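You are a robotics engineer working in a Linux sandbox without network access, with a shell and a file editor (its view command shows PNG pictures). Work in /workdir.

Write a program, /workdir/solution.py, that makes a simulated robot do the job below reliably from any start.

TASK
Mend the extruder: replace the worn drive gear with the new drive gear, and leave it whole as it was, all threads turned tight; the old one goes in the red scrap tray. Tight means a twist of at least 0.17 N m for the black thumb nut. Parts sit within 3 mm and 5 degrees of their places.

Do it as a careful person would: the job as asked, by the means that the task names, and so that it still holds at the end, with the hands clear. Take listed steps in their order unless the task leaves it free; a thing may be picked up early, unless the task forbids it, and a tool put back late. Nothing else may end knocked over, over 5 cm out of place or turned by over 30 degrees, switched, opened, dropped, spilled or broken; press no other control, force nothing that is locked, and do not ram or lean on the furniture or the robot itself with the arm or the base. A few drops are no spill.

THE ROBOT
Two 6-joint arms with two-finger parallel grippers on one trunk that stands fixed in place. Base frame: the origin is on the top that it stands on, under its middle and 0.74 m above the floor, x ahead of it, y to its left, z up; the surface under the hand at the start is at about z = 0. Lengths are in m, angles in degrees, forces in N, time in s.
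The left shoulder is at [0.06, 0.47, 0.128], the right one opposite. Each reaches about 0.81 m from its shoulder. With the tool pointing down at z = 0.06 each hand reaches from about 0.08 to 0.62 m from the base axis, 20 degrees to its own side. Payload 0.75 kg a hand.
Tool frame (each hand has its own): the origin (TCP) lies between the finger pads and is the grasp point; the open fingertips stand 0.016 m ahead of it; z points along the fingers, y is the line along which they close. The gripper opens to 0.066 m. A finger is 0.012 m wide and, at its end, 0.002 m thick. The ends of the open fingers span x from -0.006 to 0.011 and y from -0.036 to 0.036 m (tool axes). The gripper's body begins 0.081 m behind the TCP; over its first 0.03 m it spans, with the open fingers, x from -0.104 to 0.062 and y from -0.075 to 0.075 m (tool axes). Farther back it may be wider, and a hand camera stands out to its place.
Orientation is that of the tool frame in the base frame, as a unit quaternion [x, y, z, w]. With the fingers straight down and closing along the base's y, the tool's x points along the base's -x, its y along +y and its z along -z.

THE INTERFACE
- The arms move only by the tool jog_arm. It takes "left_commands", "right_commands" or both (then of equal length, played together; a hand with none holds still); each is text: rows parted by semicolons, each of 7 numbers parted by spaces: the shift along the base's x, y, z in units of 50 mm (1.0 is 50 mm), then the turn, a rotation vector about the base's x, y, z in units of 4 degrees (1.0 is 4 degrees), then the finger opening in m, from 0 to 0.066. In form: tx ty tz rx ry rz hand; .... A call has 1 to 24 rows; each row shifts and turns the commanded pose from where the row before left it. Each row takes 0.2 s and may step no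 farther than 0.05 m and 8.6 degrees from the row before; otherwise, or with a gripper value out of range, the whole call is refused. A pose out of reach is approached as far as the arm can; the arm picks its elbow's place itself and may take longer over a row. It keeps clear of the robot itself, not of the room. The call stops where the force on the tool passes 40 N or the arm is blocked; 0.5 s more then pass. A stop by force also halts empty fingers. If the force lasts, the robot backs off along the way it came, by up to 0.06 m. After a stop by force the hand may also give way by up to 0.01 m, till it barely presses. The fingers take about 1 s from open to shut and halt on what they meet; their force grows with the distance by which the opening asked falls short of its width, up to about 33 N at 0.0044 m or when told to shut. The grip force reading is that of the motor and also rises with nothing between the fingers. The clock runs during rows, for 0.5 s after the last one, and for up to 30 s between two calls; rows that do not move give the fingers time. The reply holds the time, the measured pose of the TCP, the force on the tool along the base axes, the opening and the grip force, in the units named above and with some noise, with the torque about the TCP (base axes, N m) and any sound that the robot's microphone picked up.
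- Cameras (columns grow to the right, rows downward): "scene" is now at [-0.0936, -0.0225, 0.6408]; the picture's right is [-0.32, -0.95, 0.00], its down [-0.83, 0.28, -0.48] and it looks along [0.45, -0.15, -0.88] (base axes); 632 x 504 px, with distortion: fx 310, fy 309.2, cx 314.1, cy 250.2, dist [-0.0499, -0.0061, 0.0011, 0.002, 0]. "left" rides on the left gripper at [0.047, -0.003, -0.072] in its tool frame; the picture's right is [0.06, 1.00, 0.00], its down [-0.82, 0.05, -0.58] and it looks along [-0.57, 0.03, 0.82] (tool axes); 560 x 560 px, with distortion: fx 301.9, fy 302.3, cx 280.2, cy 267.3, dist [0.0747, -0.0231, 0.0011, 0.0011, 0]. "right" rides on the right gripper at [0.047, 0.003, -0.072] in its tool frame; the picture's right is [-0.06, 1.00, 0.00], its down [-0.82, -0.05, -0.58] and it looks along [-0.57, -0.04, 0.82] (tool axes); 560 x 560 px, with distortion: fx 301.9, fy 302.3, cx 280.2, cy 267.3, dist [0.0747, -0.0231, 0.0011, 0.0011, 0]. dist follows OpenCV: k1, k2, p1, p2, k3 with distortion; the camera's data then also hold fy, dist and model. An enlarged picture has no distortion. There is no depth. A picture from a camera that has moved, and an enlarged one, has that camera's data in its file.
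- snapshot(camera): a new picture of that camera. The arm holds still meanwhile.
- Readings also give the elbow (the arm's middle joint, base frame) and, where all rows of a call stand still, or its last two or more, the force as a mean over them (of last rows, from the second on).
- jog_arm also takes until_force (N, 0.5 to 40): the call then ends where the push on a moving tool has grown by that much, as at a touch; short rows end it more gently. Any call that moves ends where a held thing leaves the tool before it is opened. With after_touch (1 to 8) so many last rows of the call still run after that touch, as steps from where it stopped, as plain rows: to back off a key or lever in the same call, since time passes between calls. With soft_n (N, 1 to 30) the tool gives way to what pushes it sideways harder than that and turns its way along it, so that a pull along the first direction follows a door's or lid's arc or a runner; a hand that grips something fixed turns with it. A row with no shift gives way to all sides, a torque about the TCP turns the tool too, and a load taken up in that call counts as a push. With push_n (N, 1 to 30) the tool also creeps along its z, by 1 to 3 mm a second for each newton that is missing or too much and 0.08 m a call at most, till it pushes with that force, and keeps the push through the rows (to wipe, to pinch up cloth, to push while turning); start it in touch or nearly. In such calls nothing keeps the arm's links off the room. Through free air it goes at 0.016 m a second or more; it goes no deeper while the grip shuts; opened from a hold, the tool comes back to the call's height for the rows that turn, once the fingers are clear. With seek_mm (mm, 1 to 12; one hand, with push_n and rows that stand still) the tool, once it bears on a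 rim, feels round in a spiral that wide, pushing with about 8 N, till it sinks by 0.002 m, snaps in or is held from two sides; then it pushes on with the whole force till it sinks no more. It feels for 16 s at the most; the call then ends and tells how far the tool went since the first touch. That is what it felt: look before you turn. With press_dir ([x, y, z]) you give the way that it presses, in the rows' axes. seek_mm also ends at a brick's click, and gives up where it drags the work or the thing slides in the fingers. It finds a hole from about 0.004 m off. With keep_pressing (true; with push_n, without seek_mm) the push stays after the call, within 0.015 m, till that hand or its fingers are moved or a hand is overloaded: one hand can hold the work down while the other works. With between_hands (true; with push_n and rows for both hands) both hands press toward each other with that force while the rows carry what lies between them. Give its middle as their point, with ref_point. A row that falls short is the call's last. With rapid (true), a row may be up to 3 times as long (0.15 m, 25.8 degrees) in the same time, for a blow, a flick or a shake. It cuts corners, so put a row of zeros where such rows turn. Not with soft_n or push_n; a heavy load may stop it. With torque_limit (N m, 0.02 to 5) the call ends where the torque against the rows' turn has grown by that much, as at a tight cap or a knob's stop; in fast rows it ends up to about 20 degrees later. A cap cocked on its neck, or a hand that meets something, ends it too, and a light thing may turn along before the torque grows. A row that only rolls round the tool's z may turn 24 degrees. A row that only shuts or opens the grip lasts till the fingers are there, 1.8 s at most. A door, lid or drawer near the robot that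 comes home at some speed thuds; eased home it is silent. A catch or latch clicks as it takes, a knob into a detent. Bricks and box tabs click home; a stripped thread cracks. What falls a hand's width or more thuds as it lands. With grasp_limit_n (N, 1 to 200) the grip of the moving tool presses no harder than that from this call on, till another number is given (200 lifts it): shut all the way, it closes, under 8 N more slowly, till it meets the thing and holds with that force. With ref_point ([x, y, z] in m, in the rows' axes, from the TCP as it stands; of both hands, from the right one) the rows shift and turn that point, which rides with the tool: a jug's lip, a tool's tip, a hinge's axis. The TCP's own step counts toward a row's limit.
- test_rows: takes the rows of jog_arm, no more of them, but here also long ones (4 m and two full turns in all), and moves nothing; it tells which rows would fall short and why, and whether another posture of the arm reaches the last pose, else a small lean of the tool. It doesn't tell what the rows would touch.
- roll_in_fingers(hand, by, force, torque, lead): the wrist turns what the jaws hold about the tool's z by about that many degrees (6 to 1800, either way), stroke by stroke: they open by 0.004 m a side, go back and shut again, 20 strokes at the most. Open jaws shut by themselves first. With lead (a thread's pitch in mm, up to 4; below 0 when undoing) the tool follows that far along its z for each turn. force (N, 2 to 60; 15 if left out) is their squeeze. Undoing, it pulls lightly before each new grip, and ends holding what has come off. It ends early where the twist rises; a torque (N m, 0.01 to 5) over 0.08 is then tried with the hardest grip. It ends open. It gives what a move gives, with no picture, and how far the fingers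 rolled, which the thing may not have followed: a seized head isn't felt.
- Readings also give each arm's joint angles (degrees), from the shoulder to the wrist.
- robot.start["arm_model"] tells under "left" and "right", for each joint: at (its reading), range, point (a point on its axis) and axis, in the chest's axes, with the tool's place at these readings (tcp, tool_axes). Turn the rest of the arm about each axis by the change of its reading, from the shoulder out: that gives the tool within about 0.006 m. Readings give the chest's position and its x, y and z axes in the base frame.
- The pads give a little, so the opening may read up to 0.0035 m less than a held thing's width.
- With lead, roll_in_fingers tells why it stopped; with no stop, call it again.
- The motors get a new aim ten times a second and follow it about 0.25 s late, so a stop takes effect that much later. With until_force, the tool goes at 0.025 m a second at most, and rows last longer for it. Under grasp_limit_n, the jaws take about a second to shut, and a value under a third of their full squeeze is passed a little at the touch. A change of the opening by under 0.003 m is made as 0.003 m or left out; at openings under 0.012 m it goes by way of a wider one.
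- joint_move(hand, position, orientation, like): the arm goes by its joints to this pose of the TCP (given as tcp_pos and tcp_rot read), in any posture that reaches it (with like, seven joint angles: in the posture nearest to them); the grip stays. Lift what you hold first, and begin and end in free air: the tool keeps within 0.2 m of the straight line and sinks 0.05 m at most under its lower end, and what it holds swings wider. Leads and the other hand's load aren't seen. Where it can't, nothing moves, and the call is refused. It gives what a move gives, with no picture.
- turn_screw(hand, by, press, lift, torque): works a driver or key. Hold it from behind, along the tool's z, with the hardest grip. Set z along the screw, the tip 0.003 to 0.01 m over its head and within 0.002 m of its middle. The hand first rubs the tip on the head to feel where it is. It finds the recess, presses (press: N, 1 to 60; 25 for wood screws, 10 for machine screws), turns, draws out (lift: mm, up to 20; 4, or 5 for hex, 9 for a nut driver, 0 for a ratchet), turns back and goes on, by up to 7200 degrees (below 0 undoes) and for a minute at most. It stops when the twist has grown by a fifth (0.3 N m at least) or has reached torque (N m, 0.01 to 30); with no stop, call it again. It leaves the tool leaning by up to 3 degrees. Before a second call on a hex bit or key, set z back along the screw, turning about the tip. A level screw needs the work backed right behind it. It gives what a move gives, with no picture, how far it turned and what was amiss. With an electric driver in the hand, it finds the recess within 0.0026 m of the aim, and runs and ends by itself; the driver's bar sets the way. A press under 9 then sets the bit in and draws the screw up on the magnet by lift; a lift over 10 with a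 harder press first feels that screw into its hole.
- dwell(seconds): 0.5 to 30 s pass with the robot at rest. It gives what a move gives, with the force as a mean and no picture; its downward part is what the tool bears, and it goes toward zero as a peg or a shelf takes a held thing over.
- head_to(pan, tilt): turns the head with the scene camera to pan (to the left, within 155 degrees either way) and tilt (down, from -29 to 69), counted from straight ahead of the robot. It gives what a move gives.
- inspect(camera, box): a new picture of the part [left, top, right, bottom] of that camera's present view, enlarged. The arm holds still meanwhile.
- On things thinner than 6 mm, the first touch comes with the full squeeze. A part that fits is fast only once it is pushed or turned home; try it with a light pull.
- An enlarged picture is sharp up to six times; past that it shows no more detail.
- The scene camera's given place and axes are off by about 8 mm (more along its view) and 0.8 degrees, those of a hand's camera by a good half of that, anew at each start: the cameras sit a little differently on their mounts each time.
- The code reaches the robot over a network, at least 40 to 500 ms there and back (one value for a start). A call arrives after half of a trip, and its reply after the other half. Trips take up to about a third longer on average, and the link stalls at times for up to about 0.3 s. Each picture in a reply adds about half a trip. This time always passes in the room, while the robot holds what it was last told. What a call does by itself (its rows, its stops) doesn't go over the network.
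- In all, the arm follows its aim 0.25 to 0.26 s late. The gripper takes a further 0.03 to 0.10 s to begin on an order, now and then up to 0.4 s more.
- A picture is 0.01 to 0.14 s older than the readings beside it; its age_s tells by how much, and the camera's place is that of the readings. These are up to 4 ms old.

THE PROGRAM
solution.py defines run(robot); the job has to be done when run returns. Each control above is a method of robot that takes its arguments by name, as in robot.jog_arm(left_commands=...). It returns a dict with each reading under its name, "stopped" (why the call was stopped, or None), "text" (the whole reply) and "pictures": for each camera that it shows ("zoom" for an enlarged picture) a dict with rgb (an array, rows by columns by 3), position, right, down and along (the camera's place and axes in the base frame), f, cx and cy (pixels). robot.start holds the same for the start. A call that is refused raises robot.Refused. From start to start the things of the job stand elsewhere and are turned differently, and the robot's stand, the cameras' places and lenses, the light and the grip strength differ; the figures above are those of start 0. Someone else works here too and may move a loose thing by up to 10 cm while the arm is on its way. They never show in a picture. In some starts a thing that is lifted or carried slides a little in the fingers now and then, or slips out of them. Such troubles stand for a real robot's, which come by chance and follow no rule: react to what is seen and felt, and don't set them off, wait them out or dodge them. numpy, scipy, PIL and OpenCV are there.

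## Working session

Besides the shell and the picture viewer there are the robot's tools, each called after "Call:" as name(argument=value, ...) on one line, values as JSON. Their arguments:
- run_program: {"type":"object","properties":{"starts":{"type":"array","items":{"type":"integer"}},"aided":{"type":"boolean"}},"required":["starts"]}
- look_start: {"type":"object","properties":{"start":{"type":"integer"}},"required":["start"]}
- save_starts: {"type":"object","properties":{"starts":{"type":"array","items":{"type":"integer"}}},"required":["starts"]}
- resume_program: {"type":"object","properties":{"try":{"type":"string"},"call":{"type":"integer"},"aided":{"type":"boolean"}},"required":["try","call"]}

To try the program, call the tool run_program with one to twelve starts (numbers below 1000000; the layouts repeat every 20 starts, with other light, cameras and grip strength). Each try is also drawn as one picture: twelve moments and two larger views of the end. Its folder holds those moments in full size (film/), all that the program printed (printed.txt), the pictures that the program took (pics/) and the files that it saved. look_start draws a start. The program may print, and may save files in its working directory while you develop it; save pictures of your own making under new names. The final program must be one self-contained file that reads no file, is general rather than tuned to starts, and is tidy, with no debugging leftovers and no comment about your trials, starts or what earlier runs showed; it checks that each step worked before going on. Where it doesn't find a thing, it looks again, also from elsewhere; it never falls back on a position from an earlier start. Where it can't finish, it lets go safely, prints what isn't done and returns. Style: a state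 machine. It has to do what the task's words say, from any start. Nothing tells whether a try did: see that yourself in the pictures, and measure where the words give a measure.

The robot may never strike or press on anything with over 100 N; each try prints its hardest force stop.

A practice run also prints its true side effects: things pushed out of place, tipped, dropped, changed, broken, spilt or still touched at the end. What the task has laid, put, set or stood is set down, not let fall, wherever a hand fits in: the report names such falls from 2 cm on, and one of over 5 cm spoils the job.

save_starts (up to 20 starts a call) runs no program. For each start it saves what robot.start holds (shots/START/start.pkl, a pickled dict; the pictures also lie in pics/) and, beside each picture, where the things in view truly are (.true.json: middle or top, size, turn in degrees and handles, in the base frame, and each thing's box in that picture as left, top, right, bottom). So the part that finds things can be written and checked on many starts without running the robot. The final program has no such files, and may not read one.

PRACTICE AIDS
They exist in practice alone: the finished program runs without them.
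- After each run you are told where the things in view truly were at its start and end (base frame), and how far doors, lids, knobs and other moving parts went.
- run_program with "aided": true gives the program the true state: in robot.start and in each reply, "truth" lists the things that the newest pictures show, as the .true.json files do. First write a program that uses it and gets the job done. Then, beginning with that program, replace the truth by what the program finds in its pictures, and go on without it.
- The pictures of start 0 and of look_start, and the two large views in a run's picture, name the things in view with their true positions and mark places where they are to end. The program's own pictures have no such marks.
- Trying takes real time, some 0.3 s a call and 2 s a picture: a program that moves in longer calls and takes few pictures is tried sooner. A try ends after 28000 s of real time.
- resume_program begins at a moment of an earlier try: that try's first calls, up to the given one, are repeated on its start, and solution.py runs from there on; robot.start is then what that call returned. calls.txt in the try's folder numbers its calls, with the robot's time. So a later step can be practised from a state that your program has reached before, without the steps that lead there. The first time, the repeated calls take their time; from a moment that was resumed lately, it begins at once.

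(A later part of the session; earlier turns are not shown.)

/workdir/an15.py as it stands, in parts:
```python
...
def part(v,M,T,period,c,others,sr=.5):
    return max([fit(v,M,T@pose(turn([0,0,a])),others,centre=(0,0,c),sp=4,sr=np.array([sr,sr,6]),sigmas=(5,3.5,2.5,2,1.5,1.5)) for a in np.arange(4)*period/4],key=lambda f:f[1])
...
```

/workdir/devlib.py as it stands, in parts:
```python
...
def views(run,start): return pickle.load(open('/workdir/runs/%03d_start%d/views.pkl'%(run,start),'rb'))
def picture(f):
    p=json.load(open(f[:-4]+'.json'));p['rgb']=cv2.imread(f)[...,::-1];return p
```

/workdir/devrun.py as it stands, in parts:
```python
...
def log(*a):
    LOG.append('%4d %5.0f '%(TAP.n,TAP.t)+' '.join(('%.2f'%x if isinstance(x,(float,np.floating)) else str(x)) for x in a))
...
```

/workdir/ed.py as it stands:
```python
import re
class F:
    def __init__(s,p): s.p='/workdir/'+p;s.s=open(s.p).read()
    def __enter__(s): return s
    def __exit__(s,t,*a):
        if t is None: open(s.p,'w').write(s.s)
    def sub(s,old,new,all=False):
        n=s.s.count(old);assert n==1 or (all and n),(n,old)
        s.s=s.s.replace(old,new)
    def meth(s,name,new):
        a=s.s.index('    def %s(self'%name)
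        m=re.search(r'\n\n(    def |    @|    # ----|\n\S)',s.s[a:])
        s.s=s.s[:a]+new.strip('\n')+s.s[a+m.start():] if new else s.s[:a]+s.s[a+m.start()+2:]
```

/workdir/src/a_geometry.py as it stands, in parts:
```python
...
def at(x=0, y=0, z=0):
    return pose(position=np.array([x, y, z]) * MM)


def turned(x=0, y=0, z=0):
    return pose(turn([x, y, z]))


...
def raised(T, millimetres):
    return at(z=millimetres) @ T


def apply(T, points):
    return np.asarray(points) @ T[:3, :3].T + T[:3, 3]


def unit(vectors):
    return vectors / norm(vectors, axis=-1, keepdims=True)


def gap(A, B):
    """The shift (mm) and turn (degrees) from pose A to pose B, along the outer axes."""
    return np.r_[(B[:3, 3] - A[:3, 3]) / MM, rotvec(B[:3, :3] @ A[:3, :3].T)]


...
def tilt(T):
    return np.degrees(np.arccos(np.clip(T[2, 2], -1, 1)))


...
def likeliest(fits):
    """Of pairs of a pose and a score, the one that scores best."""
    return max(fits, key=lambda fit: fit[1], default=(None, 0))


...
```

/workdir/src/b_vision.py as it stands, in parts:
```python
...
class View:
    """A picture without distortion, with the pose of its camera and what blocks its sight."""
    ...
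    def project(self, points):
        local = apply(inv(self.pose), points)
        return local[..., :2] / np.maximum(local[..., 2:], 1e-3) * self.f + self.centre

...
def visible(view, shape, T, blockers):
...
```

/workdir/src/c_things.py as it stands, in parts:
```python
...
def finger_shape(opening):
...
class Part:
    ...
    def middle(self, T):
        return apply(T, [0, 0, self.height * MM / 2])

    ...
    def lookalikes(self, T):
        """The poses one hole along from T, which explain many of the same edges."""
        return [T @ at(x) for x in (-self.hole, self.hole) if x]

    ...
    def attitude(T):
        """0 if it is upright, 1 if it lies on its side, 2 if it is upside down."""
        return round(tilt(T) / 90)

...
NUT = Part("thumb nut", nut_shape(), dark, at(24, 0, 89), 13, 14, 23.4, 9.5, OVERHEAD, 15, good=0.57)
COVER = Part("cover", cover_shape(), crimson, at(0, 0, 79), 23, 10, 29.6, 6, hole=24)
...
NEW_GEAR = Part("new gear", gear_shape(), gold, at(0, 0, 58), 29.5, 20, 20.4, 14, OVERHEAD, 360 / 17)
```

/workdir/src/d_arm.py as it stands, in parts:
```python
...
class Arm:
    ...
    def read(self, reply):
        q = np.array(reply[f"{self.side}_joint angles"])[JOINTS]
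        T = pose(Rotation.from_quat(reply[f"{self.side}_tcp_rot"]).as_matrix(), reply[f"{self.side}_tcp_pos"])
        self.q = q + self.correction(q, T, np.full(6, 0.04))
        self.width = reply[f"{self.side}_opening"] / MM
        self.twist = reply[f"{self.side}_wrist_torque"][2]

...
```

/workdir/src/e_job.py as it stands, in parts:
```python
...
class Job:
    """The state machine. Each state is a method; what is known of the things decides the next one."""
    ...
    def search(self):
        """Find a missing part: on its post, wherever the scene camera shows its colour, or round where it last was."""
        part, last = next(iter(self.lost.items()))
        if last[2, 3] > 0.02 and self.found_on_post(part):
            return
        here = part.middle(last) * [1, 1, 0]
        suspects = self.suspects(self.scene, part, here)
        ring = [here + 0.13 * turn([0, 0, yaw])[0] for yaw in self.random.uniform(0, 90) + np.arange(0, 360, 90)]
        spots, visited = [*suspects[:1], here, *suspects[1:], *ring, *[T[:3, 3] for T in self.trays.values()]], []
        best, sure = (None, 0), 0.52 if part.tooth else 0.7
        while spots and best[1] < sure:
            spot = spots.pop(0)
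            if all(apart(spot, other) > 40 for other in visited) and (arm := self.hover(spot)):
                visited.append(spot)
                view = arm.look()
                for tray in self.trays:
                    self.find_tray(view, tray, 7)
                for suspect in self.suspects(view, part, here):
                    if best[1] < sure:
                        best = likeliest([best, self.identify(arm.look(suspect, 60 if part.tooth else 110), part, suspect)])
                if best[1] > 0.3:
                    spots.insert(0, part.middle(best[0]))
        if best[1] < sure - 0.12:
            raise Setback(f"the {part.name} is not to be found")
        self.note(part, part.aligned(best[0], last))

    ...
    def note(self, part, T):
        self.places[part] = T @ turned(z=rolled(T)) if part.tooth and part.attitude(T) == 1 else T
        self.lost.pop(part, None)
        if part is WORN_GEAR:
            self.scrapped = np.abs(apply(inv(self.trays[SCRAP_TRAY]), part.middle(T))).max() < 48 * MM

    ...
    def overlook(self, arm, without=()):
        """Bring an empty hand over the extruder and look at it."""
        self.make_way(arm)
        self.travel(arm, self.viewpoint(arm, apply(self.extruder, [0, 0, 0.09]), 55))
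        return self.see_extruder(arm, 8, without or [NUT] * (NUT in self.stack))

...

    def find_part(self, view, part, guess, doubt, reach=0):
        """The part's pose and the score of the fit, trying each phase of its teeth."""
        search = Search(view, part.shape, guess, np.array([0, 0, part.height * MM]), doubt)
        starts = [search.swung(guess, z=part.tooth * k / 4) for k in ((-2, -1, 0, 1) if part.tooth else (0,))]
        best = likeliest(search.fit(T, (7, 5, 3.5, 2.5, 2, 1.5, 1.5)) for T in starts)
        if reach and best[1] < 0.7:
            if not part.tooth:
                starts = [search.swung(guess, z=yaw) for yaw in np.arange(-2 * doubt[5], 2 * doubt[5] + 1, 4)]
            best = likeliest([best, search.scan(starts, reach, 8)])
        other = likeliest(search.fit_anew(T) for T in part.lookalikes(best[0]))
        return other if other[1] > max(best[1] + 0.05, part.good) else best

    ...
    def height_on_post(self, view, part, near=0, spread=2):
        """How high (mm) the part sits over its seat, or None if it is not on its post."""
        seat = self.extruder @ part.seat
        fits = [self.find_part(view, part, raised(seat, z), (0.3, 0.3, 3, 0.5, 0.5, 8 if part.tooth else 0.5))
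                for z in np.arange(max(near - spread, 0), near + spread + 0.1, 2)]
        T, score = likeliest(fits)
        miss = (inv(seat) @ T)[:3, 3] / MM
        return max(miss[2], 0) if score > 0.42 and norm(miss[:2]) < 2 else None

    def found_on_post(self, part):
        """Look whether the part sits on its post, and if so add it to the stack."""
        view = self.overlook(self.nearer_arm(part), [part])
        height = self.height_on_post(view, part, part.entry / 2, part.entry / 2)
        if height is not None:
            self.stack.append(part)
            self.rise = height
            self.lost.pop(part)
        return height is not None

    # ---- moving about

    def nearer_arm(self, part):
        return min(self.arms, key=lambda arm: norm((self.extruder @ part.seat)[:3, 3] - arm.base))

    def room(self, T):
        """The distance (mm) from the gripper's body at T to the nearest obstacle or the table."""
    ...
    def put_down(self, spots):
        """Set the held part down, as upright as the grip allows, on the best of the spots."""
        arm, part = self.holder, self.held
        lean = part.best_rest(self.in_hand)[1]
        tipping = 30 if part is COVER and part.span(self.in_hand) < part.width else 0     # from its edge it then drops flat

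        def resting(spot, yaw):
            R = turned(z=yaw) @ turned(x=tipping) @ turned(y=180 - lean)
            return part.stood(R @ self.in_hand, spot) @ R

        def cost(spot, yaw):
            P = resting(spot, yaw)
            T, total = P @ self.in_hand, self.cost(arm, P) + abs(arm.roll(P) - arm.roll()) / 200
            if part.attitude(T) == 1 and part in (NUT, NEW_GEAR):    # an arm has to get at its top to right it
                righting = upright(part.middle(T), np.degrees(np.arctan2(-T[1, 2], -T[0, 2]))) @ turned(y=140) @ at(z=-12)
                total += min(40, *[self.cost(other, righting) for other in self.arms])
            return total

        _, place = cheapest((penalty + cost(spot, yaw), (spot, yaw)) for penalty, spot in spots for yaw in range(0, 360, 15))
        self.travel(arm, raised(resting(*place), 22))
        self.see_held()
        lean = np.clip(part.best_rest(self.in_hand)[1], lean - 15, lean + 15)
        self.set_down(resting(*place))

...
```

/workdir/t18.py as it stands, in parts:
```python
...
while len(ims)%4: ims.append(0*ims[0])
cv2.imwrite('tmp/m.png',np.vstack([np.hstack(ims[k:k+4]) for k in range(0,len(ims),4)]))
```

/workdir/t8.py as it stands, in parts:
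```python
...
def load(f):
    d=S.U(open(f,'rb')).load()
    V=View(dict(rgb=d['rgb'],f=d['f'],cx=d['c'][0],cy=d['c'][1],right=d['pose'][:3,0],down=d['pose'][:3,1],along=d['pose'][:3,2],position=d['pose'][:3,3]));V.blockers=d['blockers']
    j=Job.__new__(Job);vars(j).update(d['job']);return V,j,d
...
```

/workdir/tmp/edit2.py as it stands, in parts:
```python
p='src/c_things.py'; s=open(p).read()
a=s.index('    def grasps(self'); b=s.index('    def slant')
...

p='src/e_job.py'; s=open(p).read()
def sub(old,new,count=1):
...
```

```bash
cd /workdir; grep -E '==|SETBACK|LOST|MOVED|STOP|identify|plan|held|shut|ENGAGED|lowered|height|grip|spin' runs/049_start21/log.txt | cut -c1-190 | head -130
```

```text
 344     0 == survey 
 350   688 == search 
 352   695  height cover None ([0.111, 0.163, 0.015], -79.0, 90)
 355   700  identify cover 0.82 [109.46 172.42  14.89   0.98   0.2   -0.02] ([0.111, 0.163, 0.015], -79.0, 90)
 355   700 == pick_up 
 355   700  plan left [114.61 147.86  27.67] [-0.02 -0.   -1.  ] [ 81.04   7.47 121.87  -0.06  49.54   0.48]
 361   713  shut cover 8.80 [25.78  5.   11.52] [ 81.25   7.48 122.03  -0.22  49.42   0.39]
 363   715  held True [25.6   5.02 11.68] [-0. -1. -0.] w 8.80
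 363   715 == fit cover
 363   715 == park cover
 366   724  held True [25.59  5.05 11.39] [-0. -1. -0.] w 8.80
 374   737  identify cover 0.75 [370.78 356.2   15.43   0.86   0.51   0.  ] ([0.375, 0.351, 0.015], -60.0, 90)
 374   737 == pick_up 
 374   737  plan left [383.42 334.51  27.26] [ 0.  0. -1.] [ 24.1   11.13 116.67  -1.55  50.92 -36.56]
 381   752  shut cover 9.40 [24.57  5.   10.8 ] [ 24.19  11.41 116.55  -1.61  51.36 -36.6 ]
 383   754  held True [23.73  5.19 11.21] [ 0.01 -1.    0.  ] w 9.40
 383   754 == fit cover
 383   754 == park cover
 386   762  held True [47.43  5.06 13.15] [ 0. -1. -0.] w 9.40
 393   774  identify cover 0.67 [366.15 334.34   5.23   0.01  -0.01   1.  ] ([0.37, 0.33, 0.005], -61.0, 180)
 393   774 == pick_up 
 393   774  plan left [378.77 312.49  17.97] [-0.01  0.01 -1.  ] [ 27.71  13.35 115.58  -1.66  50.44 -33.25]
 400   794  shut cover 29.30 [24.43  0.03 16.85] [ 27.82  13.59 115.47  -1.61  50.77 -33.41]
 402   796  held True [24.85  0.16 17.11] [ 0.   -0.01 -1.  ] w 29.30
 402   796 == fit cover
 405   804  held True [24.94  0.17 17.27] [ 0.02 -0.01 -1.  ] w 29.30
 409   810  held True [24.79  0.19 17.05] [-0. -0. -1.] w 29.30
 417   823  held True [24.81  0.17 17.02] [-0. -0. -1.] w 29.30
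 417   823  ENGAGED cover [-0.14 -0.84 18.65 -0.5   0.05 -0.3 ]
 422   834  held True [24.8   0.17 17.02] [-0. -0. -1.] w 29.30
 426   842  held True [24.8   0.17 17.02] [-0. -0. -1.] w 29.30
 431   854  lowered cover [ 0.27 -1.16  1.32 -0.59 -0.19  0.06]
 436   862  height cover 0.44 ([0.239, -0.001, 0.084], -97.0, 180)
 436   862 == pick_up 
 436   862  plan left [364.07  33.59  16.91] [ 0.14 -0.41 -0.9 ] [ 53.17  29.68  93.24  14.48  32.46 149.31]
 441   881 MOVED extruder leaflet [ 6. -2.  0.] -1.00 0 hands [0.36 0.02 0.02] [ 0.27 -0.34  0.21]
 447   888  shut thumb nut 23.20 [-1.38  0.08 22.22] [ 53.28  29.6   93.34  13.29  31.82 150.69]
 449   890  held True [-1.03  0.08 23.54] [ 0.38  0.   -0.92] w 23.20
 449   890 == fit thumb nut
 452   897  held True [-1.43  0.43 23.5 ] [ 0.41 -0.03 -0.91] w 23.20
 455   901  held True [-0.81  0.35 23.1 ] [ 0.38 -0.03 -0.93] w 23.20
 460   910  held True [-1.51  0.68 22.31] [ 0.44 -0.05 -0.89] w 23.20
 460   910  ENGAGED thumb nut [-0.1   0.68  9.18  4.01 -0.08  0.  ]
 461   913  lowered thumb nut [-0.41  0.03  3.32  0.45 -0.3  -0.  ]
 467   928  height thumb nut 0 ([0.236, -0.025, 0.096], 81.0, 180)
 467   928 == tighten 
 469   931  height thumb nut 0 ([0.236, -0.025, 0.096], 81.0, 180)
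 478   946  height thumb nut 0 ([0.236, -0.025, 0.096], 81.0, 180)
 482   952  grip 22.70 0 [ 0.79  0.   24.34] [245.47  -2.66   0.36 -97.14   0.31] ([0.239, -0.001, 0.051], -97.0, 0)
 485   963    spin -300.00 roll -150.89 F [-2.2 -6.4 -2.9] tw 0.01 w 22.70
 489   970  height thumb nut 0 ([0.236, -0.024, 0.096], 135.0, 180)
 492   978  grip 23.60 0 [ 0.84  0.   22.57] [245.53  -2.69   0.39 -98.07   0.24] ([0.239, -0.001, 0.051], -97.0, 0)
 495   989    spin -300.00 roll -150.70 F [-3.3 -9.6 -3.3] tw 0.00 w 23.40
 499   996  height thumb nut None ([0.236, -0.024, 0.096], -163.0, 180)
 503  1005  grip 23.80 0 [ 0.24  0.   21.79] [245.48  -3.58   0.35 -98.27   0.34] ([0.239, -0.001, 0.051], -97.0, 0)
 506  1016    spin -300.00 roll -150.58 F [-2.5 -6.9 -1.2] tw 0.01 w 23.80
 510  1023  height thumb nut None ([0.235, -0.024, 0.096], -99.0, 180)
 513  1032  grip 23.00 0 [-0.27  0.   22.05] [245.61  -2.61   0.32 -98.21   0.5 ] ([0.239, -0.001, 0.051], -97.0, 0)
 516  1044    spin -300.00 roll -150.41 F [-4.4 -9.2 -2.9] tw -0.03 w 22.90
 520  1051  height thumb nut None ([0.236, -0.025, 0.096], -43.0, 180)
 523  1059  grip 23.20 0 [ 0.23  0.   21.54] [245.55  -2.21   0.3  -98.29   0.65] ([0.239, -0.001, 0.051], -97.0, 0)
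 526  1070    spin -300.00 roll -150.39 F [-3.2 -9.3  1. ] tw 0.01 w 22.90
 530  1077  height thumb nut None ([0.235, -0.025, 0.096], 25.0, 180)
 532  1083  grip 23.60 0 [-0.16  0.   21.89] [245.4   -3.42   0.32 -98.33   0.26] ([0.239, -0.001, 0.051], -97.0, 0)
 535  1094    spin -300.00 roll -149.99 F [-2.3 -5.7 -2.3] tw 0.00 w 23.60
 539  1102  height thumb nut None ([0.235, -0.025, 0.096], 84.0, 180)
 544  1112  grip 23.20 0 [ 0.93  0.   22.15] [245.76  -2.71   0.18 -98.26   0.44] ([0.239, -0.001, 0.051], -97.0, 0)
 547  1123    spin -300.00 roll -149.79 F [ -4.6 -12.6  -0.2] tw 0.03 w 23.20
 551  1130  height thumb nut None ([0.236, -0.024, 0.096], 143.0, 180)
 555  1140  grip 23.00 0 [ 1.36  0.   20.35] [245.44  -3.49   0.47 -98.15   0.31] ([0.239, -0.001, 0.051], -97.0, 0)
 558  1152    spin -300.00 roll -149.81 F [2.  3.3 1.1] tw -0.03 w 23.00
 562  1160  height thumb nut None ([0.235, -0.025, 0.096], -155.0, 180)
 568  1172  grip 23.60 0 [ 0.56  0.   21.46] [245.25  -3.73   0.52 -98.49   0.09] ([0.239, -0.001, 0.051], -97.0, 0)
 571  1183    spin -300.00 roll -150.21 F [ -4.7 -12.3   1. ] tw -0.03 w 23.60
 575  1190  height thumb nut None ([0.236, -0.024, 0.096], -95.0, 180)
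 578  1197  grip 23.60 0 [ 0.16  0.   21.86] [245.43  -3.13   0.36 -98.09   0.24] ([0.239, -0.001, 0.051], -97.0, 0)
 581  1208    spin -300.00 roll -150.59 F [2.3 2.1 0. ] tw 0.03 w 23.40
 585  1215  height thumb nut None ([0.235, -0.025, 0.096], -35.0, 180)
 588  1223  grip 22.90 0 [-0.19  0.   21.58] [245.8   -2.59   0.03 -98.44   0.51] ([0.239, -0.001, 0.051], -97.0, 0)
 591  1235    spin -300.00 roll -150.21 F [-1.5 -5.  -0.3] tw 0.06 w 22.90
 595  1242  height thumb nut None ([0.236, -0.024, 0.096], 26.0, 180)
 596  1247  grip 23.60 0 [-0.3   0.   22.11] [245.41  -3.43   0.39 -98.14   0.23] ([0.239, -0.001, 0.051], -97.0, 0)
 599  1258    spin -300.00 roll -150.19 F [2.9 6.9 2.9] tw 0.04 w 23.60
 603  1265  height thumb nut None ([0.236, -0.024, 0.096], 86.0, 180)
 605  1269  grip 23.60 0 [-0.21  0.   21.84] [245.51  -3.24   0.16 -97.84   0.28] ([0.239, -0.001, 0.051], -97.0, 0)
 608  1280    spin -300.00 roll -150.49 F [ -5.2 -11.7  -2.2] tw -0.01 w 23.60
 612  1287  height thumb nut None ([0.236, -0.024, 0.096], 145.0, 180)
 616  1295  grip 22.90 0 [ 1.1   0.   21.58] [245.57  -3.49   0.64 -98.32   0.33] ([0.239, -0.001, 0.051], -97.0, 0)
 619  1308    spin -300.00 roll -150.31 F [-2.6 -7.6 -3. ] tw -0.04 w 22.90
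 623  1315  height thumb nut 0 ([0.235, -0.024, 0.096], -154.0, 180)
 627  1324  grip 23.60 0 [-0.41  0.   22.39] [245.78  -2.34   0.14 -98.47   0.77] ([0.239, -0.001, 0.051], -97.0, 0)
 630  1337    spin -300.00 roll -150.01 F [-4.5 -9.  -2.3] tw 0.05 w 23.60
 634  1344  height thumb nut None ([0.236, -0.024, 0.096], -93.0, 180)
 638  1353  grip 23.80 0 [ 0.82  0.   20.42] [245.58  -2.64   0.25 -98.36   0.42] ([0.239, -0.001, 0.051], -97.0, 0)
 641  1364    spin -300.00 roll -150.39 F [-2.  -5.6  0.1] tw 0.03 w 23.80
 645  1371  height thumb nut None ([0.235, -0.024, 0.096], -33.0, 180)
 648  1378  grip 22.90 0 [ 0.45  0.   21.71] [246.    -2.49   0.1  -98.41   0.63] ([0.239, -0.001, 0.051], -97.0, 0)
 651  1389    spin -300.00 roll -150.20 F [-1.2 -6.9 -1.5] tw -0.03 w 22.90
 655  1396  height thumb nut None ([0.236, -0.024, 0.096], 27.0, 180)
 658  1404  grip 23.60 0 [ 0.51  0.   22.22] [245.52  -3.12   0.14 -98.3    0.26] ([0.239, -0.001, 0.051], -97.0, 0)
 661  1415    spin -300.00 roll -150.41 F [ -4.9 -13.3  -4.3] tw 0.01 w 23.40
 665  1422  height thumb nut None ([0.235, -0.025, 0.096], 90.0, 180)
 667  1428  grip 23.60 0 [ 0.85  0.   22.99] [245.89  -2.41   0.04 -98.34   0.64] ([0.239, -0.001, 0.051], -97.0, 0)
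 670  1440    spin -300.00 roll -150.11 F [ -6.5 -14.3  -5.3] tw 0.00 w 23.60
 674  1447  height thumb nut None ([0.236, -0.025, 0.096], 149.0, 180)
 676  1454  grip 22.90 0 [ 0.13  0.   21.96] [245.67  -2.74   0.22 -98.3    0.31] ([0.239, -0.001, 0.051], -97.0, 0)
 679  1465    spin -300.00 roll -150.09 F [ -3.3 -10.9   0.4] tw 0.03 w 22.90
 683  1472  height thumb nut None ([0.236, -0.024, 0.096], -153.0, 180)
 685  1479  grip 23.60 0 [-0.03  0.   20.25] [245.67  -3.29   0.38 -98.16   0.53] ([0.239, -0.001, 0.051], -97.0, 0)
 688  1490    spin -300.00 roll -150.30 F [ -3.3 -10.2   0.3] tw 0.00 w 23.60
 692  1498  height thumb nut None ([0.236, -0.025, 0.096], -91.0, 180)
 695  1503  grip 23.60 0 [ 0.09  0.   22.87] [245.63  -3.04   0.6  -97.96   0.32] ([0.239, -0.001, 0.051], -97.0, 0)
 698  1514    spin -300.00 roll -150.21 F [-2.3 -4.8 -3.6] tw 0.00 w 23.60
 702  1521  height thumb nut None ([0.236, -0.025, 0.096], -31.0, 180)
 704  1527  grip 22.90 0 [ 1.66  0.   21.21] [245.59  -2.54   0.03 -98.42   0.69] ([0.239, -0.001, 0.051], -97.0, 0)
 707  1538    spin -300.00 roll -149.80 F [-2.  -7.6 -3.9] tw 0.00 w 22.90
 712  1546  height thumb nut None ([0.235, -0.024, 0.096], 28.0, 180)
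 717  1558  grip 23.20 0 [ 0.71  0.   21.81] [245.64  -3.51   0.37 -98.21   0.39] ([0.239, -0.001, 0.051], -97.0, 0)
 720  1569    spin -300.00 roll -150.70 F [ -4.5 -11.7  -5.7] tw 0.00 w 22.90
 724  1576  height thumb nut None ([0.236, -0.024, 0.096], 97.0, 180)
 725  1581  grip 23.60 0 [-0.28  0.   22.43] [245.81  -3.77   0.22 -98.55   0.25] ([0.239, -0.001, 0.051], -97.0, 0)
 728  1592    spin -300.00 roll -150.49 F [-2.6 -9.  -2. ] tw 0.04 w 23.20
 732  1599  height thumb nut None ([0.236, -0.024, 0.096], 165.0, 180)
 737  1610  grip 23.80 0 [ 0.97  0.   22.13] [245.46  -3.6    0.26 -98.52   0.28] ([0.239, -0.001, 0.051], -97.0, 0)
 740  1621    spin -300.00 roll -150.40 F [ -4.4 -11.    0.7] tw -0.02 w 23.60
 744  1628  height thumb nut None ([0.235, -0.025, 0.096], -136.0, 180)
 750  1641  grip 22.90 0 [-0.24  0.   22.04] [246.    -2.66   0.1  -98.69   0.78] ([0.239, -0.001, 0.051], -97.0, 0)
 753  1653    spin -300.00 roll -150.51 F [-2.8 -7.7 -3. ] tw -0.05 w 22.90
 757  1660  height thumb nut None ([0.236, -0.024, 0.096], -80.0, 180)
 759  1666  grip 23.60 0 [ 0.4   0.   21.17] [245.55  -3.57   0.15 -98.16   0.14] ([0.239, -0.001, 0.051], -97.0, 0)
```

```bash
cd /workdir; cat devlib.py; grep -E 'part thumb' runs/049_start21/log.txt | cut -c1-150 | awk '{print $1,$6}' | sort -k1,1n -k2,2r | awk '!s[$1]++' | head -12; grep -E 'part thumb|identify thumb' runs/047_start21/log.txt | cut -c1-150 | awk '{print $1,$3,$6,$NF}' | sort -k1,1n -k3,3r | awk '!s[$1 $2]++' | head -24
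```

```text
import sys,pickle,glob,json,numpy as np
sys.path.insert(0,'/workdir')
import solution as S
from solution import *
class Dummy: n=0;t=0;pics=0;truth={}
S.TAP=Dummy()
def snap(run,start,call): 
    j=S.Dev.__new__(S.Dev);vars(j).update(S.U(open('/workdir/runs/%03d_start%d/snap_%04d.pkl'%(run,start,call),'rb')).load());return j
def moves(run,start): return pickle.load(open('/workdir/runs/%03d_start%d/moves.pkl'%(run,start),'rb'))
def views(run,start): return pickle.load(open('/workdir/runs/%03d_start%d/views.pkl'%(run,start),'rb'))
def picture(f):
    p=json.load(open(f[:-4]+'.json'));p['rgb']=cv2.imread(f)[...,::-1];return p
439 0.78
446 0.72
449 0.66
452 0.66
455 0.72
460 0.77
434 identify 0.55 180)
434 part 0.50 180)
437 part 0.61 180)
444 part 0.57 180)
448 part 0.59 179)
451 part 0.59 179)
458 part 0.51 180)
458 identify 0.48 180)
461 part 0.63 180)
468 part 0.69 180)
474 part 0.74 179)
477 part 0.62 104)
484 identify 0.17 0)
484 part 0.12 0)
493 identify 0.70 0)
495 part 0.76 0)
502 part 0.80 0)
510 part 0.81 1)
514 part 0.81 5)
517 part 0.78 4)
527 part 0.85 1)
537 part 0.85 2)
547 part 0.85 1)
557 part 0.84 1)
```

```bash
cd /workdir; ls runs/049_start21/pics | head -8; ls runs/049_start21/pics | wc -l; cat t10.py | head -30; cat > t19.py <<'E'
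from devlib import *
def cases(run,start,name):
    import re
    L=open('runs/%03d_start%d/log.txt'%(run,start)).read()
    best={}
    for v in views(run,start):
        if v['tag'] in(name,'id'+name) and (v['n'] not in best or v['score']>best[v['n']]['score']): best[v['n']]=v
    pics=sorted(glob.glob('runs/%03d_start%d/pics/*zoom.png'%(run,start))+glob.glob('runs/%03d_start%d/pics/*zoom.jpg'%(run,start)))
    P=[(f,json.load(open(f[:-4]+'.json'))) for f in pics]
    for n,v in best.items():
        m=re.findall(r'\n +%d +\d+ +(?:part|identify) %s .*, (\d+)\)'%(n,name),L)
        yield n,v,m and int(m[0])
if __name__=='__main__':
    for n,v,t in list(cases(49,21,'thumb nut'))[:3]: print(n,v['pic'],t)
E
python3 t19.py
```

```text
1009_zoom.json
1009_zoom.png
1017_zoom.json
1017_zoom.png
1026_zoom.json
1026_zoom.png
1035_zoom.json
1035_zoom.png
450
from devlib import *
import time,os,re
from multiprocessing import Pool
S.keep=lambda *a,**k:0
def held(run,st):
    fs=sorted((f for f in glob.glob('runs/%03d_start%d/pics/*.png'%(run,st)) if not f.split('/')[-1].startswith('000')),key=lambda f:int(f.split('/')[-1].split('_')[0]))
    vs=views(run,st);tt=None
    for l in open('runs/%03d_start%d/log.txt'%(run,st)):
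        w=l.split()
        if len(w)>3 and w[2]=='part':
            m=re.search(r', (\d+)\)$',l.strip());tt=m and int(m[1])
        if len(w)>3 and w[2]=='held':
            c=[v for v in vs if v['n']==int(w[0]) and v['tag']!='body']
            if c: yield fs[c[0]['pic']-1],max(c,key=lambda v:v['score']),float(w[-1]),(run,st,int(w[0])),tt
class A: empty=False
def see(f,v,w,in_hand):
    V=View(picture(f));V.pose=v['pose'];V.blockers=[(finger_shape(w*MM),v['blockers'][0])]
    j=Job.__new__(Job);a=A();a.pose=v['blockers'][0];a.width=w;j.holder=a;j.held=S.PARTS[v['tag']];j.in_hand=in_hand
    S.LOG.clear();r=j.see_held(V);sc=max(float(l.split(j.held.name)[1].split()[0]) for l in S.LOG if ' part' in l)
    return r,j.in_hand,sc,len(S.LOG)-1
def trial(x):
    f,v,w,key,tt=x;P=v['blockers'][0];H=inv(P)@v['T'];rg=np.random.default_rng(key[2]);pads=P@at(PAD,0,TIPS-4)
    for k in range(2): r0,H,sc0,_=see(f,v,w,H)
    sw,sl=rg.choice([0,1])*rg.uniform(-20,20),rg.choice([0,1,1])*rg.uniform(0,10)
    g=raised(pads@turned(y=sw)@inv(pads)@v['T'],sl);t=time.time()
    r,X,sc,n=see(f,v,w,inv(P)@g);D=inv(H)@X
    return key,v['tag'],round(sw),round(sl),r,round(sc,2),round(sc0,2),n,D[:3,3]*1e3,round(tilt(D),1),np.array([tt,tilt(v['T']),tilt(P@H),tilt(P@X)]),round(time.time()-t,1)
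if __name__=='__main__':
  D=[x for st in (0,13,14,15,16,17,19) for x in held(45,st)]
  for S.DOUBT,S.ROUNDS in eval(sys.argv[1]):
439 27 180
446 28 180
449 29 179
```

```bash
cd /workdir; cat > t19.py <<'E'
from devlib import *
import re
def cases(run,start,name):
    L=open('runs/%03d_start%d/log.txt'%(run,start)).read()
    best={}
    for v in views(run,start):
        if v['tag'] in(name,'id'+name) and (v['n'] not in best or v['score']>best[v['n']]['score']): best[v['n']]=v
    fs=sorted((f for f in glob.glob('runs/%03d_start%d/pics/*.png'%(run,start)) if not f.split('/')[-1].startswith('000')),key=lambda f:int(f.split('/')[-1].split('_')[0]))
    for n,v in best.items():
        m=re.findall(r'\n +%d +\d+ +(?:part|identify) %s .*, (\d+)\)'%(n,name),L)
        if m and v['score']>.42:
            V=View(picture(fs[v['pic']-1]));V.pose=v['pose']
            if abs(V.f-v['f'])>1 or norm(V.centre-v['c'])>1: print('mismatch',run,start,n);continue
            V.blockers=[(finger_shape(.024),v['blockers'][0])]
            yield n,V,v,int(m[0])
def crop(V,T,tag,part=NUT):
    c=V.project(part.middle(T));r=V.f*.017/norm(part.middle(T)-V.eye)
    M=np.array([[130/r,0,130-c[0]*130/r],[0,130/r,130-c[1]*130/r]])
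    im=cv2.warpAffine(V.rgb[...,::-1],M,(260,260));im=(255*(im/255)**.5).astype(np.uint8);cv2.putText(im,tag,(2,16),0,.5,(0,255,255),1);return im
def sheet(ims,cols=6):
    while len(ims)%cols: ims.append(0*ims[0])
    cv2.imwrite('tmp/m.png',np.vstack([np.hstack(ims[k:k+cols]) for k in range(0,len(ims),cols)]))
if __name__=='__main__':
    ims=[]
    for r,s in((46,21),(47,21),(49,21)):
        for n,V,v,t in cases(r,s,'thumb nut'):
            if t>150: ims.append(crop(V,v['T'],'%d/%d %.2f fit %d'%(r,n,v['score'],tilt(v['T']))))
    sheet(ims)
E
python3 t19.py
```

```text
(no output)
```

View /workdir/tmp/m.png

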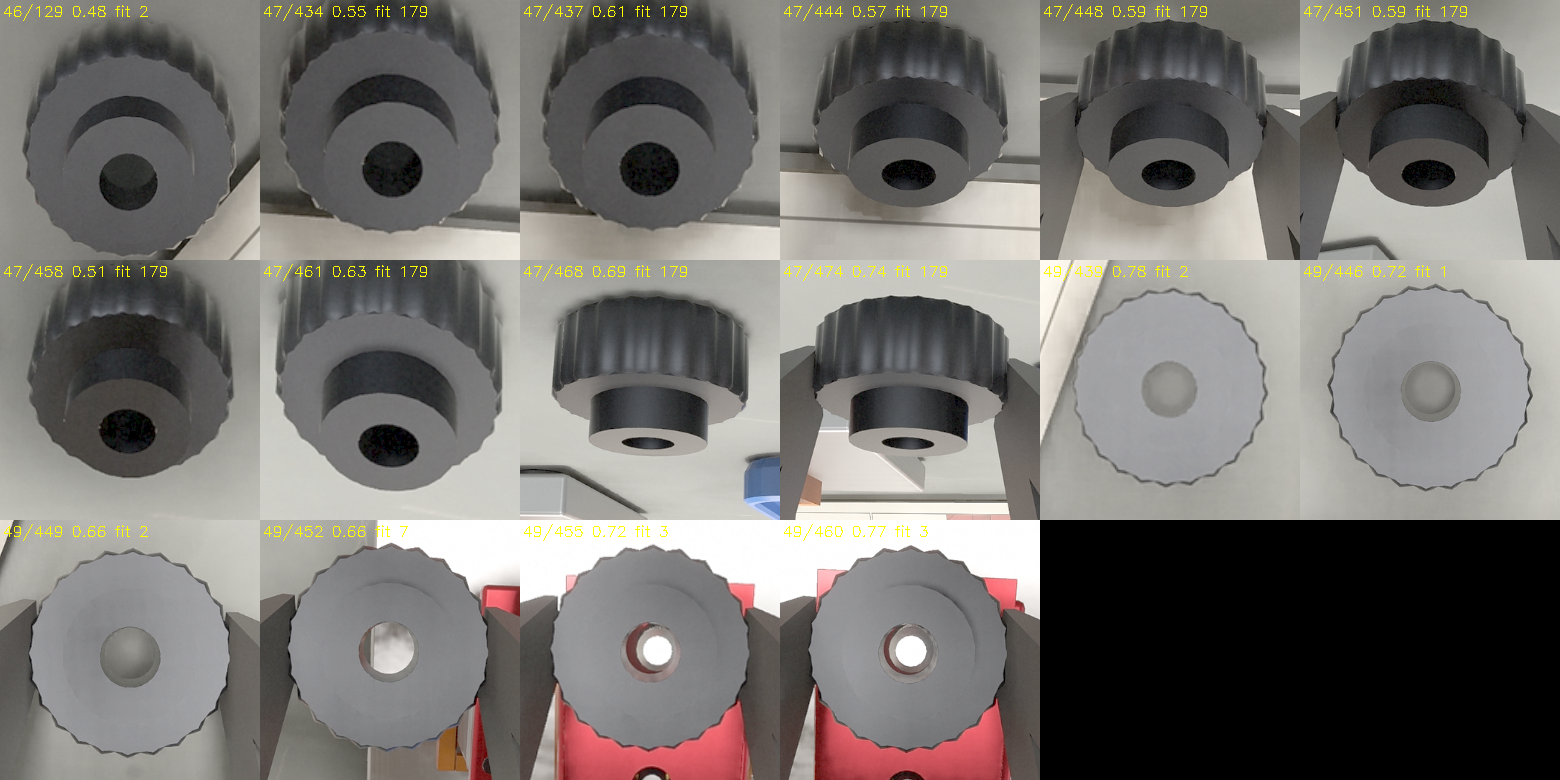

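```bash
cd /workdir; cat > t20.py <<'E'
from t19 import *
S.keep=lambda *a,**k:0
fp=Job.find_part.__closure__[[c.cell_contents.__name__ for c in Job.find_part.__closure__].index('find_part')].cell_contents
def posts(run,start,name):
    L=open('runs/%03d_start%d/log.txt'%(run,start)).read()
    fs=sorted((f for f in glob.glob('runs/%03d_start%d/pics/*.png'%(run,start)) if not f.split('/')[-1].startswith('000')),key=lambda f:int(f.split('/')[-1].split('_')[0]))
    B={v['n']:v for v in views(run,start) if v['tag']=='body'}
    for n,h in re.findall(r'\n +(\d+) +\d+ +height %s (\S+).*(?=\n +\d+ +\d+ (?:==|SETB))'%name,L):
        v=B[int(n)];V=View(picture(fs[v['pic']-1]));V.pose=v['pose'];V.blockers=[(finger_shape(.036),v['blockers'][0])]
        yield int(n),h,V,v['T']
if __name__=='__main__':
  for r,s in[(49,21)]+[(45,k) for k in(0,13,14,15,16,17,18,19)]:
    for part in(NUT,NEW_GEAR):
        for n,h,V,E in posts(r,s,part.name):
            seat=E@part.seat;d=(.3,.3,3,.5,.5,8)
            up=likeliest(fp(None,V,part,raised(seat,z),d) for z in np.arange(0,10,2))
            dn=fp(None,V,part,seat@at(z=part.height)@turned(y=180),(.3,.3,.5,.5,.5,8))
            print(r,s,n,part.name,h,'up %.2f'%up[1],gap(seat,up[0])[:3],'down %.2f'%dn[1],gap(seat@at(z=part.height),dn[0])[:3],'angle %.0f'%np.degrees(np.arccos(unit(V.eye-seat[:3,3])[2])))
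E
python3 t20.py
```

```text
49 21 467 thumb nut 0 up 0.62 [ 0.22  0.02 -3.68] down 0.56 [ 0.12 -0.06  0.2 ] angle 12
45 0 280 thumb nut 7.78 up 0.60 [-0.2   0.02  7.76] down 0.20 [ 0.02 -0.03 -0.02] angle 15
45 0 225 new gear 0.69 up 0.57 [-0.   -0.01  0.68] down 0.25 [ 0.15 -0.18  0.2 ] angle 20
45 13 326 thumb nut 7.40 up 0.60 [-0.04  0.15  7.06] down 0.19 [0.09 0.15 0.12] angle 17
45 13 243 new gear 0.33 up 0.49 [-0.02 -0.01  0.2 ] down 0.21 [-0.02  0.03  0.01] angle 21
45 14 318 thumb nut 7.00 up 0.61 [-0.4  -0.02  7.07] down 0.19 [0.06 0.13 0.03] angle 15
45 14 250 new gear 1.07 up 0.50 [-0.18  0.04  1.07] down 0.20 [-0.08 -0.19  0.11] angle 17
45 15 331 thumb nut 7.12 up 0.64 [-0.07  0.16  6.58] down 0.16 [0.16 0.15 0.07] angle 14
45 15 251 new gear 0.25 up 0.66 [ 0.05 -0.25  0.25] down 0.23 [ 0.16 -0.19 -0.05] angle 16
45 16 307 thumb nut 7.12 up 0.66 [0.31 0.2  6.45] down 0.16 [0.04 0.16 0.03] angle 12
45 16 222 new gear 0.34 up 0.51 [-0.04  0.04  0.27] down 0.20 [0.06 0.08 0.08] angle 17
45 17 295 thumb nut 5.52 up 0.60 [-0.05 -0.14  5.19] down 0.22 [-0.3   0.   -0.12] angle 16
45 17 234 new gear 0.61 up 0.50 [-0.14 -0.08  0.61] down 0.22 [-0.13 -0.13  0.08] angle 18
45 18 390 thumb nut 6.52 up 0.69 [0.15 0.21 6.44] down 0.17 [0.19 0.01 0.03] angle 12
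45 18 309 new gear 0.31 up 0.51 [ 0.07 -0.07  0.48] down 0.18 [0.09 0.08 0.06] angle 18
45 19 340 thumb nut 6.05 up 0.59 [-0.11  0.12  6.32] down 0.11 [ 0.11 -0.14  0.18] angle 29
45 19 264 new gear 1.44 up 0.42 [ 0.04 -0.03  1.25] down 0.17 [ 0.21 -0.08  0.12] angle 17
```

```bash
cd /workdir; cat > t21.py <<'E'
from t20 import *
from multiprocessing import Pool
def best(V,E,part):
    seat=E@part.seat;d=(.3,.3,3,.5,.5,8 if part.tooth else .5)
    T,sc=likeliest(fp(None,V,part,raised(seat,z),d) for z in np.arange(0,part.entry+.1,2));return round(sc,2),gap(seat,T)[:3].round(1).tolist()
def one(a):
    r,s=a;out=[]
    for part,absent in((NEW_GEAR,COVER),(COVER,NUT)):
        for n,h,V,E in list(posts(r,s,part.name))[:1]:
            out.append((r,s,part.name,best(V,E,part),'absent',absent.name,best(V,E,absent)))
            if part is NEW_GEAR: 
                im=V.rgb[...,::-1].copy();T=raised(E@part.seat,float(h) if h!='None' else 0)
                for p in V.project(apply(T,visible(V,part.shape,T,())[0])): cv2.circle(im,(int(p[0]*8),int(p[1]*8)),3,(0,255,0),-1,cv2.LINE_AA,3)
                V.rgb=im[...,::-1];out.append(crop(V,T,'%d'%s,part))
    return out
with Pool(2) as p: R=sum(p.map(one,[(45,k) for k in(0,13,14,15,16,17,18,19)]),[])
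for r in R:
    if isinstance(r,tuple): print(*r)
sheet([r for r in R if not isinstance(r,tuple)],4)
E
OMP_NUM_THREADS=1 python3 t21.py
```

```text
45 0 new gear (0.57, [-0.0, -0.0, 0.7]) absent cover (0.22, [-0.1, -0.1, -1.5])
45 0 cover (0.82, [0.0, 0.1, 0.5]) absent thumb nut (0.13, [0.0, 0.0, -1.5])
45 13 new gear (0.49, [-0.0, -0.0, 0.2]) absent cover (0.17, [-0.0, -0.0, -2.0])
45 13 cover (0.81, [0.1, -0.3, 1.6]) absent thumb nut (0.21, [0.0, -0.1, -2.3])
45 14 new gear (0.5, [-0.2, 0.0, 1.1]) absent cover (0.38, [-0.0, 0.2, 5.5])
45 14 cover (0.7, [0.0, 0.2, 0.7]) absent thumb nut (0.11, [0.0, 0.0, -2.5])
45 15 new gear (0.66, [0.1, -0.2, 0.2]) absent cover (0.26, [-0.4, -0.2, 25.2])
45 15 cover (0.79, [-0.2, 0.1, 1.2]) absent thumb nut (0.18, [-0.1, -0.1, -0.9])
45 16 new gear (0.51, [-0.0, 0.0, 0.3]) absent cover (0.24, [-0.1, 0.0, 3.5])
45 16 cover (0.73, [-0.0, -0.2, 0.2]) absent thumb nut (0.16, [-0.1, 0.1, -0.5])
45 17 new gear (0.5, [-0.1, -0.1, 0.6]) absent cover (0.44, [0.2, -0.1, -4.2])
45 17 cover (0.63, [1.3, 0.6, -1.2]) absent thumb nut (0.08, [0.1, 0.0, 1.6])
45 18 new gear (0.51, [0.1, -0.1, 0.5]) absent cover (0.43, [0.1, -0.2, -3.8])
45 18 cover (0.76, [-0.2, -0.1, 1.2]) absent thumb nut (0.16, [-0.2, -0.0, 3.0])
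45 19 new gear (0.42, [0.0, -0.0, 1.2]) absent cover (0.2, [0.0, 0.2, 5.6])
45 19 cover (0.77, [-0.1, -0.2, 0.5]) absent thumb nut (0.14, [0.0, 0.0, -1.3])
```

View /workdir/tmp/m.png

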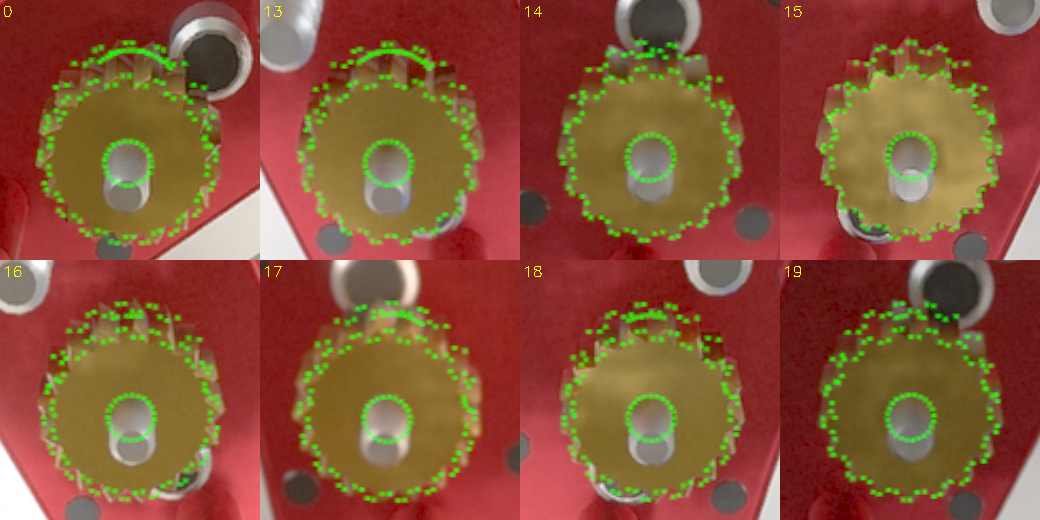

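```bash
cd /workdir; cat > t22.py <<'E'
from t20 import *
from multiprocessing import Pool
def one(d):
    run,start=int(d[5:8]),int(d.split('start')[1])
    L=open(d+'/log.txt').read()
    fs=sorted((f for f in glob.glob(d+'/pics/*.png') if not f.split('/')[-1].startswith('000')),key=lambda f:int(f.split('/')[-1].split('_')[0]))
    B={v['n']:v for v in views(run,start) if v['tag']=='body'};out=[]
    for n in re.findall(r'\n +(\d+) +\d+ +height cover .*\n.*height thumb',L):
        v=B[int(n)];V=View(picture(fs[v['pic']-1]));V.pose=v['pose'];V.blockers=[(finger_shape(.036),v['blockers'][0])]
        for part in(COVER,NUT):
            seat=v['T']@part.seat
            T,sc=likeliest(fp(None,V,part,raised(seat,z),(.3,.3,3,.5,.5,8 if part.tooth else .5)) for z in (0,2));out+=[part.name,round(sc,2),gap(seat,T)[:3]]
    return d,*out
with Pool(2) as p:
    for r in p.map(one,[d for d in sorted(glob.glob('runs/04[0-5]_*')+glob.glob('runs/03[5-9]_*')) if 'mended' in open(d+'/printed.txt').read()]): print(*r)
E
OMP_NUM_THREADS=1 python3 t22.py
```

```text
runs/036_start3
runs/037_start0
runs/039_start1 cover 0.65 [-0.   -0.03  0.05] thumb nut 0.65 [-0.08  0.05 -2.19]
runs/039_start2 cover 0.68 [-0.07 -0.02  0.09] thumb nut 0.63 [ 0.02 -0.31 -1.11]
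runs/039_start3 cover 0.72 [-0.04  0.1   0.2 ] thumb nut 0.59 [-0.22 -0.14  1.14]
runs/039_start5 cover 0.68 [-0.01 -0.08  0.08] thumb nut 0.56 [-0.34 -0.16  0.14]
runs/040_start10 cover 0.63 [ 0.07  0.08 -0.31] thumb nut 0.56 [-0.31 -0.04  1.51]
runs/040_start11 cover 0.71 [-0.01  0.01  0.15] thumb nut 0.71 [-0.52 -0.16 -0.38]
runs/040_start4 cover 0.63 [-0.24  0.09  0.33] thumb nut 0.64 [-0.05 -0.05  0.65]
runs/040_start6 cover 0.58 [-0.01  0.07  0.05] thumb nut 0.68 [-0.34 -0.42  0.44]
runs/040_start7 cover 0.64 [-0.   -0.05  0.12] thumb nut 0.58 [-0.54  0.13  0.58]
runs/040_start8 cover 0.64 [-0.18 -0.02  0.32] thumb nut 0.67 [ 0.02  0.36 -0.21]
runs/040_start9 cover 0.59 [ 0.01  0.06 -0.14] thumb nut 0.57 [-0.04 -0.14 -1.78]
runs/043_start12 cover 0.09 [0.04 0.03 0.31] thumb nut 0.15 [-0.1  -0.03  3.5 ]
runs/044_start12 cover 0.1 [ 0.01 -0.01  2.44] thumb nut 0.15 [ 0.1  -0.03  3.29]
runs/045_start0 cover 0.71 [-0.09 -0.09  0.18] thumb nut 0.62 [ 0.63 -0.41  0.35]
runs/045_start13 cover 0.7 [-0.04 -0.03  0.1 ] thumb nut 0.64 [-0.25  0.37  0.29]
runs/045_start14 cover 0.7 [-0.04 -0.04  0.07] thumb nut 0.61 [-0.3   0.16 -0.03]
runs/045_start15 cover 0.71 [-0.03 -0.12  0.36] thumb nut 0.61 [-0.06 -0.   -0.54]
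runs/045_start16 cover 0.74 [-0.11 -0.32  0.68] thumb nut 0.65 [0.16 0.23 0.38]
runs/045_start17 cover 0.68 [-0.04 -0.05  0.04] thumb nut 0.59 [-0.1  -0.19 -0.97]
runs/045_start18 cover 0.7 [-0.05 -0.17  0.43] thumb nut 0.63 [ 0.15  0.02 -0.9 ]
runs/045_start19 cover 0.64 [-0.07  0.05  0.36] thumb nut 0.58 [-0.12  0.1   0.04]
```

```bash
cd /workdir; python3 - <<'E'
from ed import F
with F('src/c_things.py') as f:
    f.sub("for x in (-self.hole, self.hole) if x]","for x in (-self.hole, self.hole) if x and self.attitude(T) != 1]")
with F('src/e_job.py') as f:
    f.sub("if score > 0.42 and norm(miss[:2]) < 2 else None","if score > (0.35 if part.tooth else 0.48) and norm(miss[:2]) < 2 else None")
    f.meth('found_on_post','''
    def found_on_post(self, part):
        """Look whether the part sits on its post. If so it joins the stack, unless it is upside down."""
        view = self.overlook(self.nearer_arm(part), [part])
        if part.tooth:
            inverted = self.extruder @ part.seat @ at(z=part.height) @ turned(y=180)
            if self.find_part(view, part, inverted, (0.3, 0.3, 0.5, 0.5, 0.5, 8))[1] > 0.36:
                self.note(part, inverted)
                return True
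        height = self.height_on_post(view, part, part.entry / 2, part.entry / 2)
        if height is not None:
            self.stack.append(part)
            self.rise = height
            self.lost.pop(part)
        return height is not None
''')
    f.sub("tipping = 30 if","tipping = 35 if")
E
ls runs/049_start21/snap_04*; sed -n '/^ 46[0-7] /p' runs/049_start21/log.txt | cut -c1-150;  sh mk.sh 'MAXSET=8;RESUME=(49,21,449)'
```

```text
runs/049_start21/snap_0402.pkl
runs/049_start21/snap_0436.pkl
runs/049_start21/snap_0449.pkl
runs/049_start21/snap_0467.pkl
 460   910  part thumb nut 0.69 [-0.06 -0.02 -0.4   0.09 -0.45  1.41] ([0.236, -0.025, 0.108], 77.0, 176)
 460   910  part thumb nut 0.69 [ 0.03  0.   -0.01  0.01 -0.13  0.02] ([0.236, -0.025, 0.108], 77.0, 176)
 460   910  part thumb nut 0.76 [-0.3  -0.46  0.77 -1.79  1.26  0.09] ([0.236, -0.025, 0.108], 77.0, 176)
 460   910  part thumb nut 0.69 [-0.22  0.82  0.49  3.01  0.68  0.02] ([0.236, -0.025, 0.108], 77.0, 176)
 460   910  part thumb nut 0.77 [-0.   -0.07  0.01 -0.33  0.02 -0.01] ([0.236, -0.025, 0.108], 77.0, 176)
 460   910  part thumb nut 0.66 [ 0.03 -0.05 -0.56  0.04  0.14  2.06] ([0.236, -0.025, 0.108], 77.0, 176)
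 460   910  part thumb nut 0.69 [-0.1   0.5  -0.42  1.64  1.12 -1.67] ([0.236, -0.025, 0.108], 77.0, 176)
 460   910  held True [-1.51  0.68 22.31] [ 0.44 -0.05 -0.89] w 23.20
 460   910  ENGAGED thumb nut [-0.1   0.68  9.18  4.01 -0.08  0.  ]
 461   913    push [0.49 0.47 1.11] F [  4.9 -13.8   1.5] tw -0.12 w 23.20 off [-0.41  0.03  3.32  0.45 -0.3  -0.  ]
 461   913  lowered thumb nut [-0.41  0.03  3.32  0.45 -0.3  -0.  ]
 467   928  locate 0.76 [ 5.29 -5.58  0.42 -0.03 -0.25 -1.03]
 467   928  height thumb nut 0 ([0.236, -0.025, 0.096], 81.0, 180)
 467   928 == tighten 
```

```bash
cd /workdir; head -3 runs/049_start21/calls.txt; sed -n '447,451p' runs/049_start21/calls.txt; tail -1 runs/049_start21/calls.txt
```

```text
1 3.6 s jog_arm
2 7.3 s jog_arm
3 8.7 s head_to
447 888.4 s jog_arm
448 890.5 s jog_arm
449 890.8 s inspect
450 894.3 s jog_arm
451 897.0 s jog_arm
2253 5367.5 s jog_arm
```

Call:
resume_program(try="049_start21", call=449, aided=true)

```text
start 21: the program ran to its end; ended at 1292 s after 196 calls; force stops 0; side effects: none; picture: runs/050_start21/film.png
truly, at the start (base frame, m): extruder middle [0.238, 0.0, 0.051], turned -96.0 degrees; new drive gear middle [0.234, 0.17, 0.016], turned -86.0 degrees; extruder cover middle [0.238, 0.0, 0.084], turned -96.0 degrees; black thumb nut middle [0.236, -0.024, 0.096], turned -96.0 degrees; scrap top [0.24, -0.185, 0.004], turned -105.0 degrees; extruder leaflet middle [0.476, -0.072, 0.133], turned -90.0 degrees; blue parts tray middle [0.234, 0.17, 0.006], turned -86.0 degrees; red scrap tray middle [0.24, -0.185, 0.013], turned -105.0 degrees; teal refill coil middle [0.45, 0.42, 0.018], turned -172.0 degrees
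truly, at the end (base frame, m): extruder middle [0.239, -0.003, 0.051], turned -98.0 degrees; extruder cover middle [0.239, -0.004, 0.084], turned -98.0 degrees; black thumb nut middle [0.235, -0.027, 0.096], turned -4.0 degrees; worn drive gear middle [0.241, -0.183, 0.014], turned -110.0 degrees; scrap top [0.24, -0.185, 0.004], turned -105.0 degrees; red scrap tray middle [0.24, -0.185, 0.013], turned -105.0 degrees; teal refill coil middle [0.45, 0.42, 0.018], turned -172.0 degrees; blue parts tray middle [0.236, 0.17, 0.006], turned -86.0 degrees; extruder leaflet middle [0.485, -0.075, 0.133], turned -91.0 degrees
449 fit
476 pick_up
489 fit
489 park
  the thumb nut is missing
500 survey
505 search
509 pick_up
519 fit
539 tighten
  twist on the nut: 0.40 N m
640 check
the extruder is mended
calls 645 pics 35 cpu 18
```

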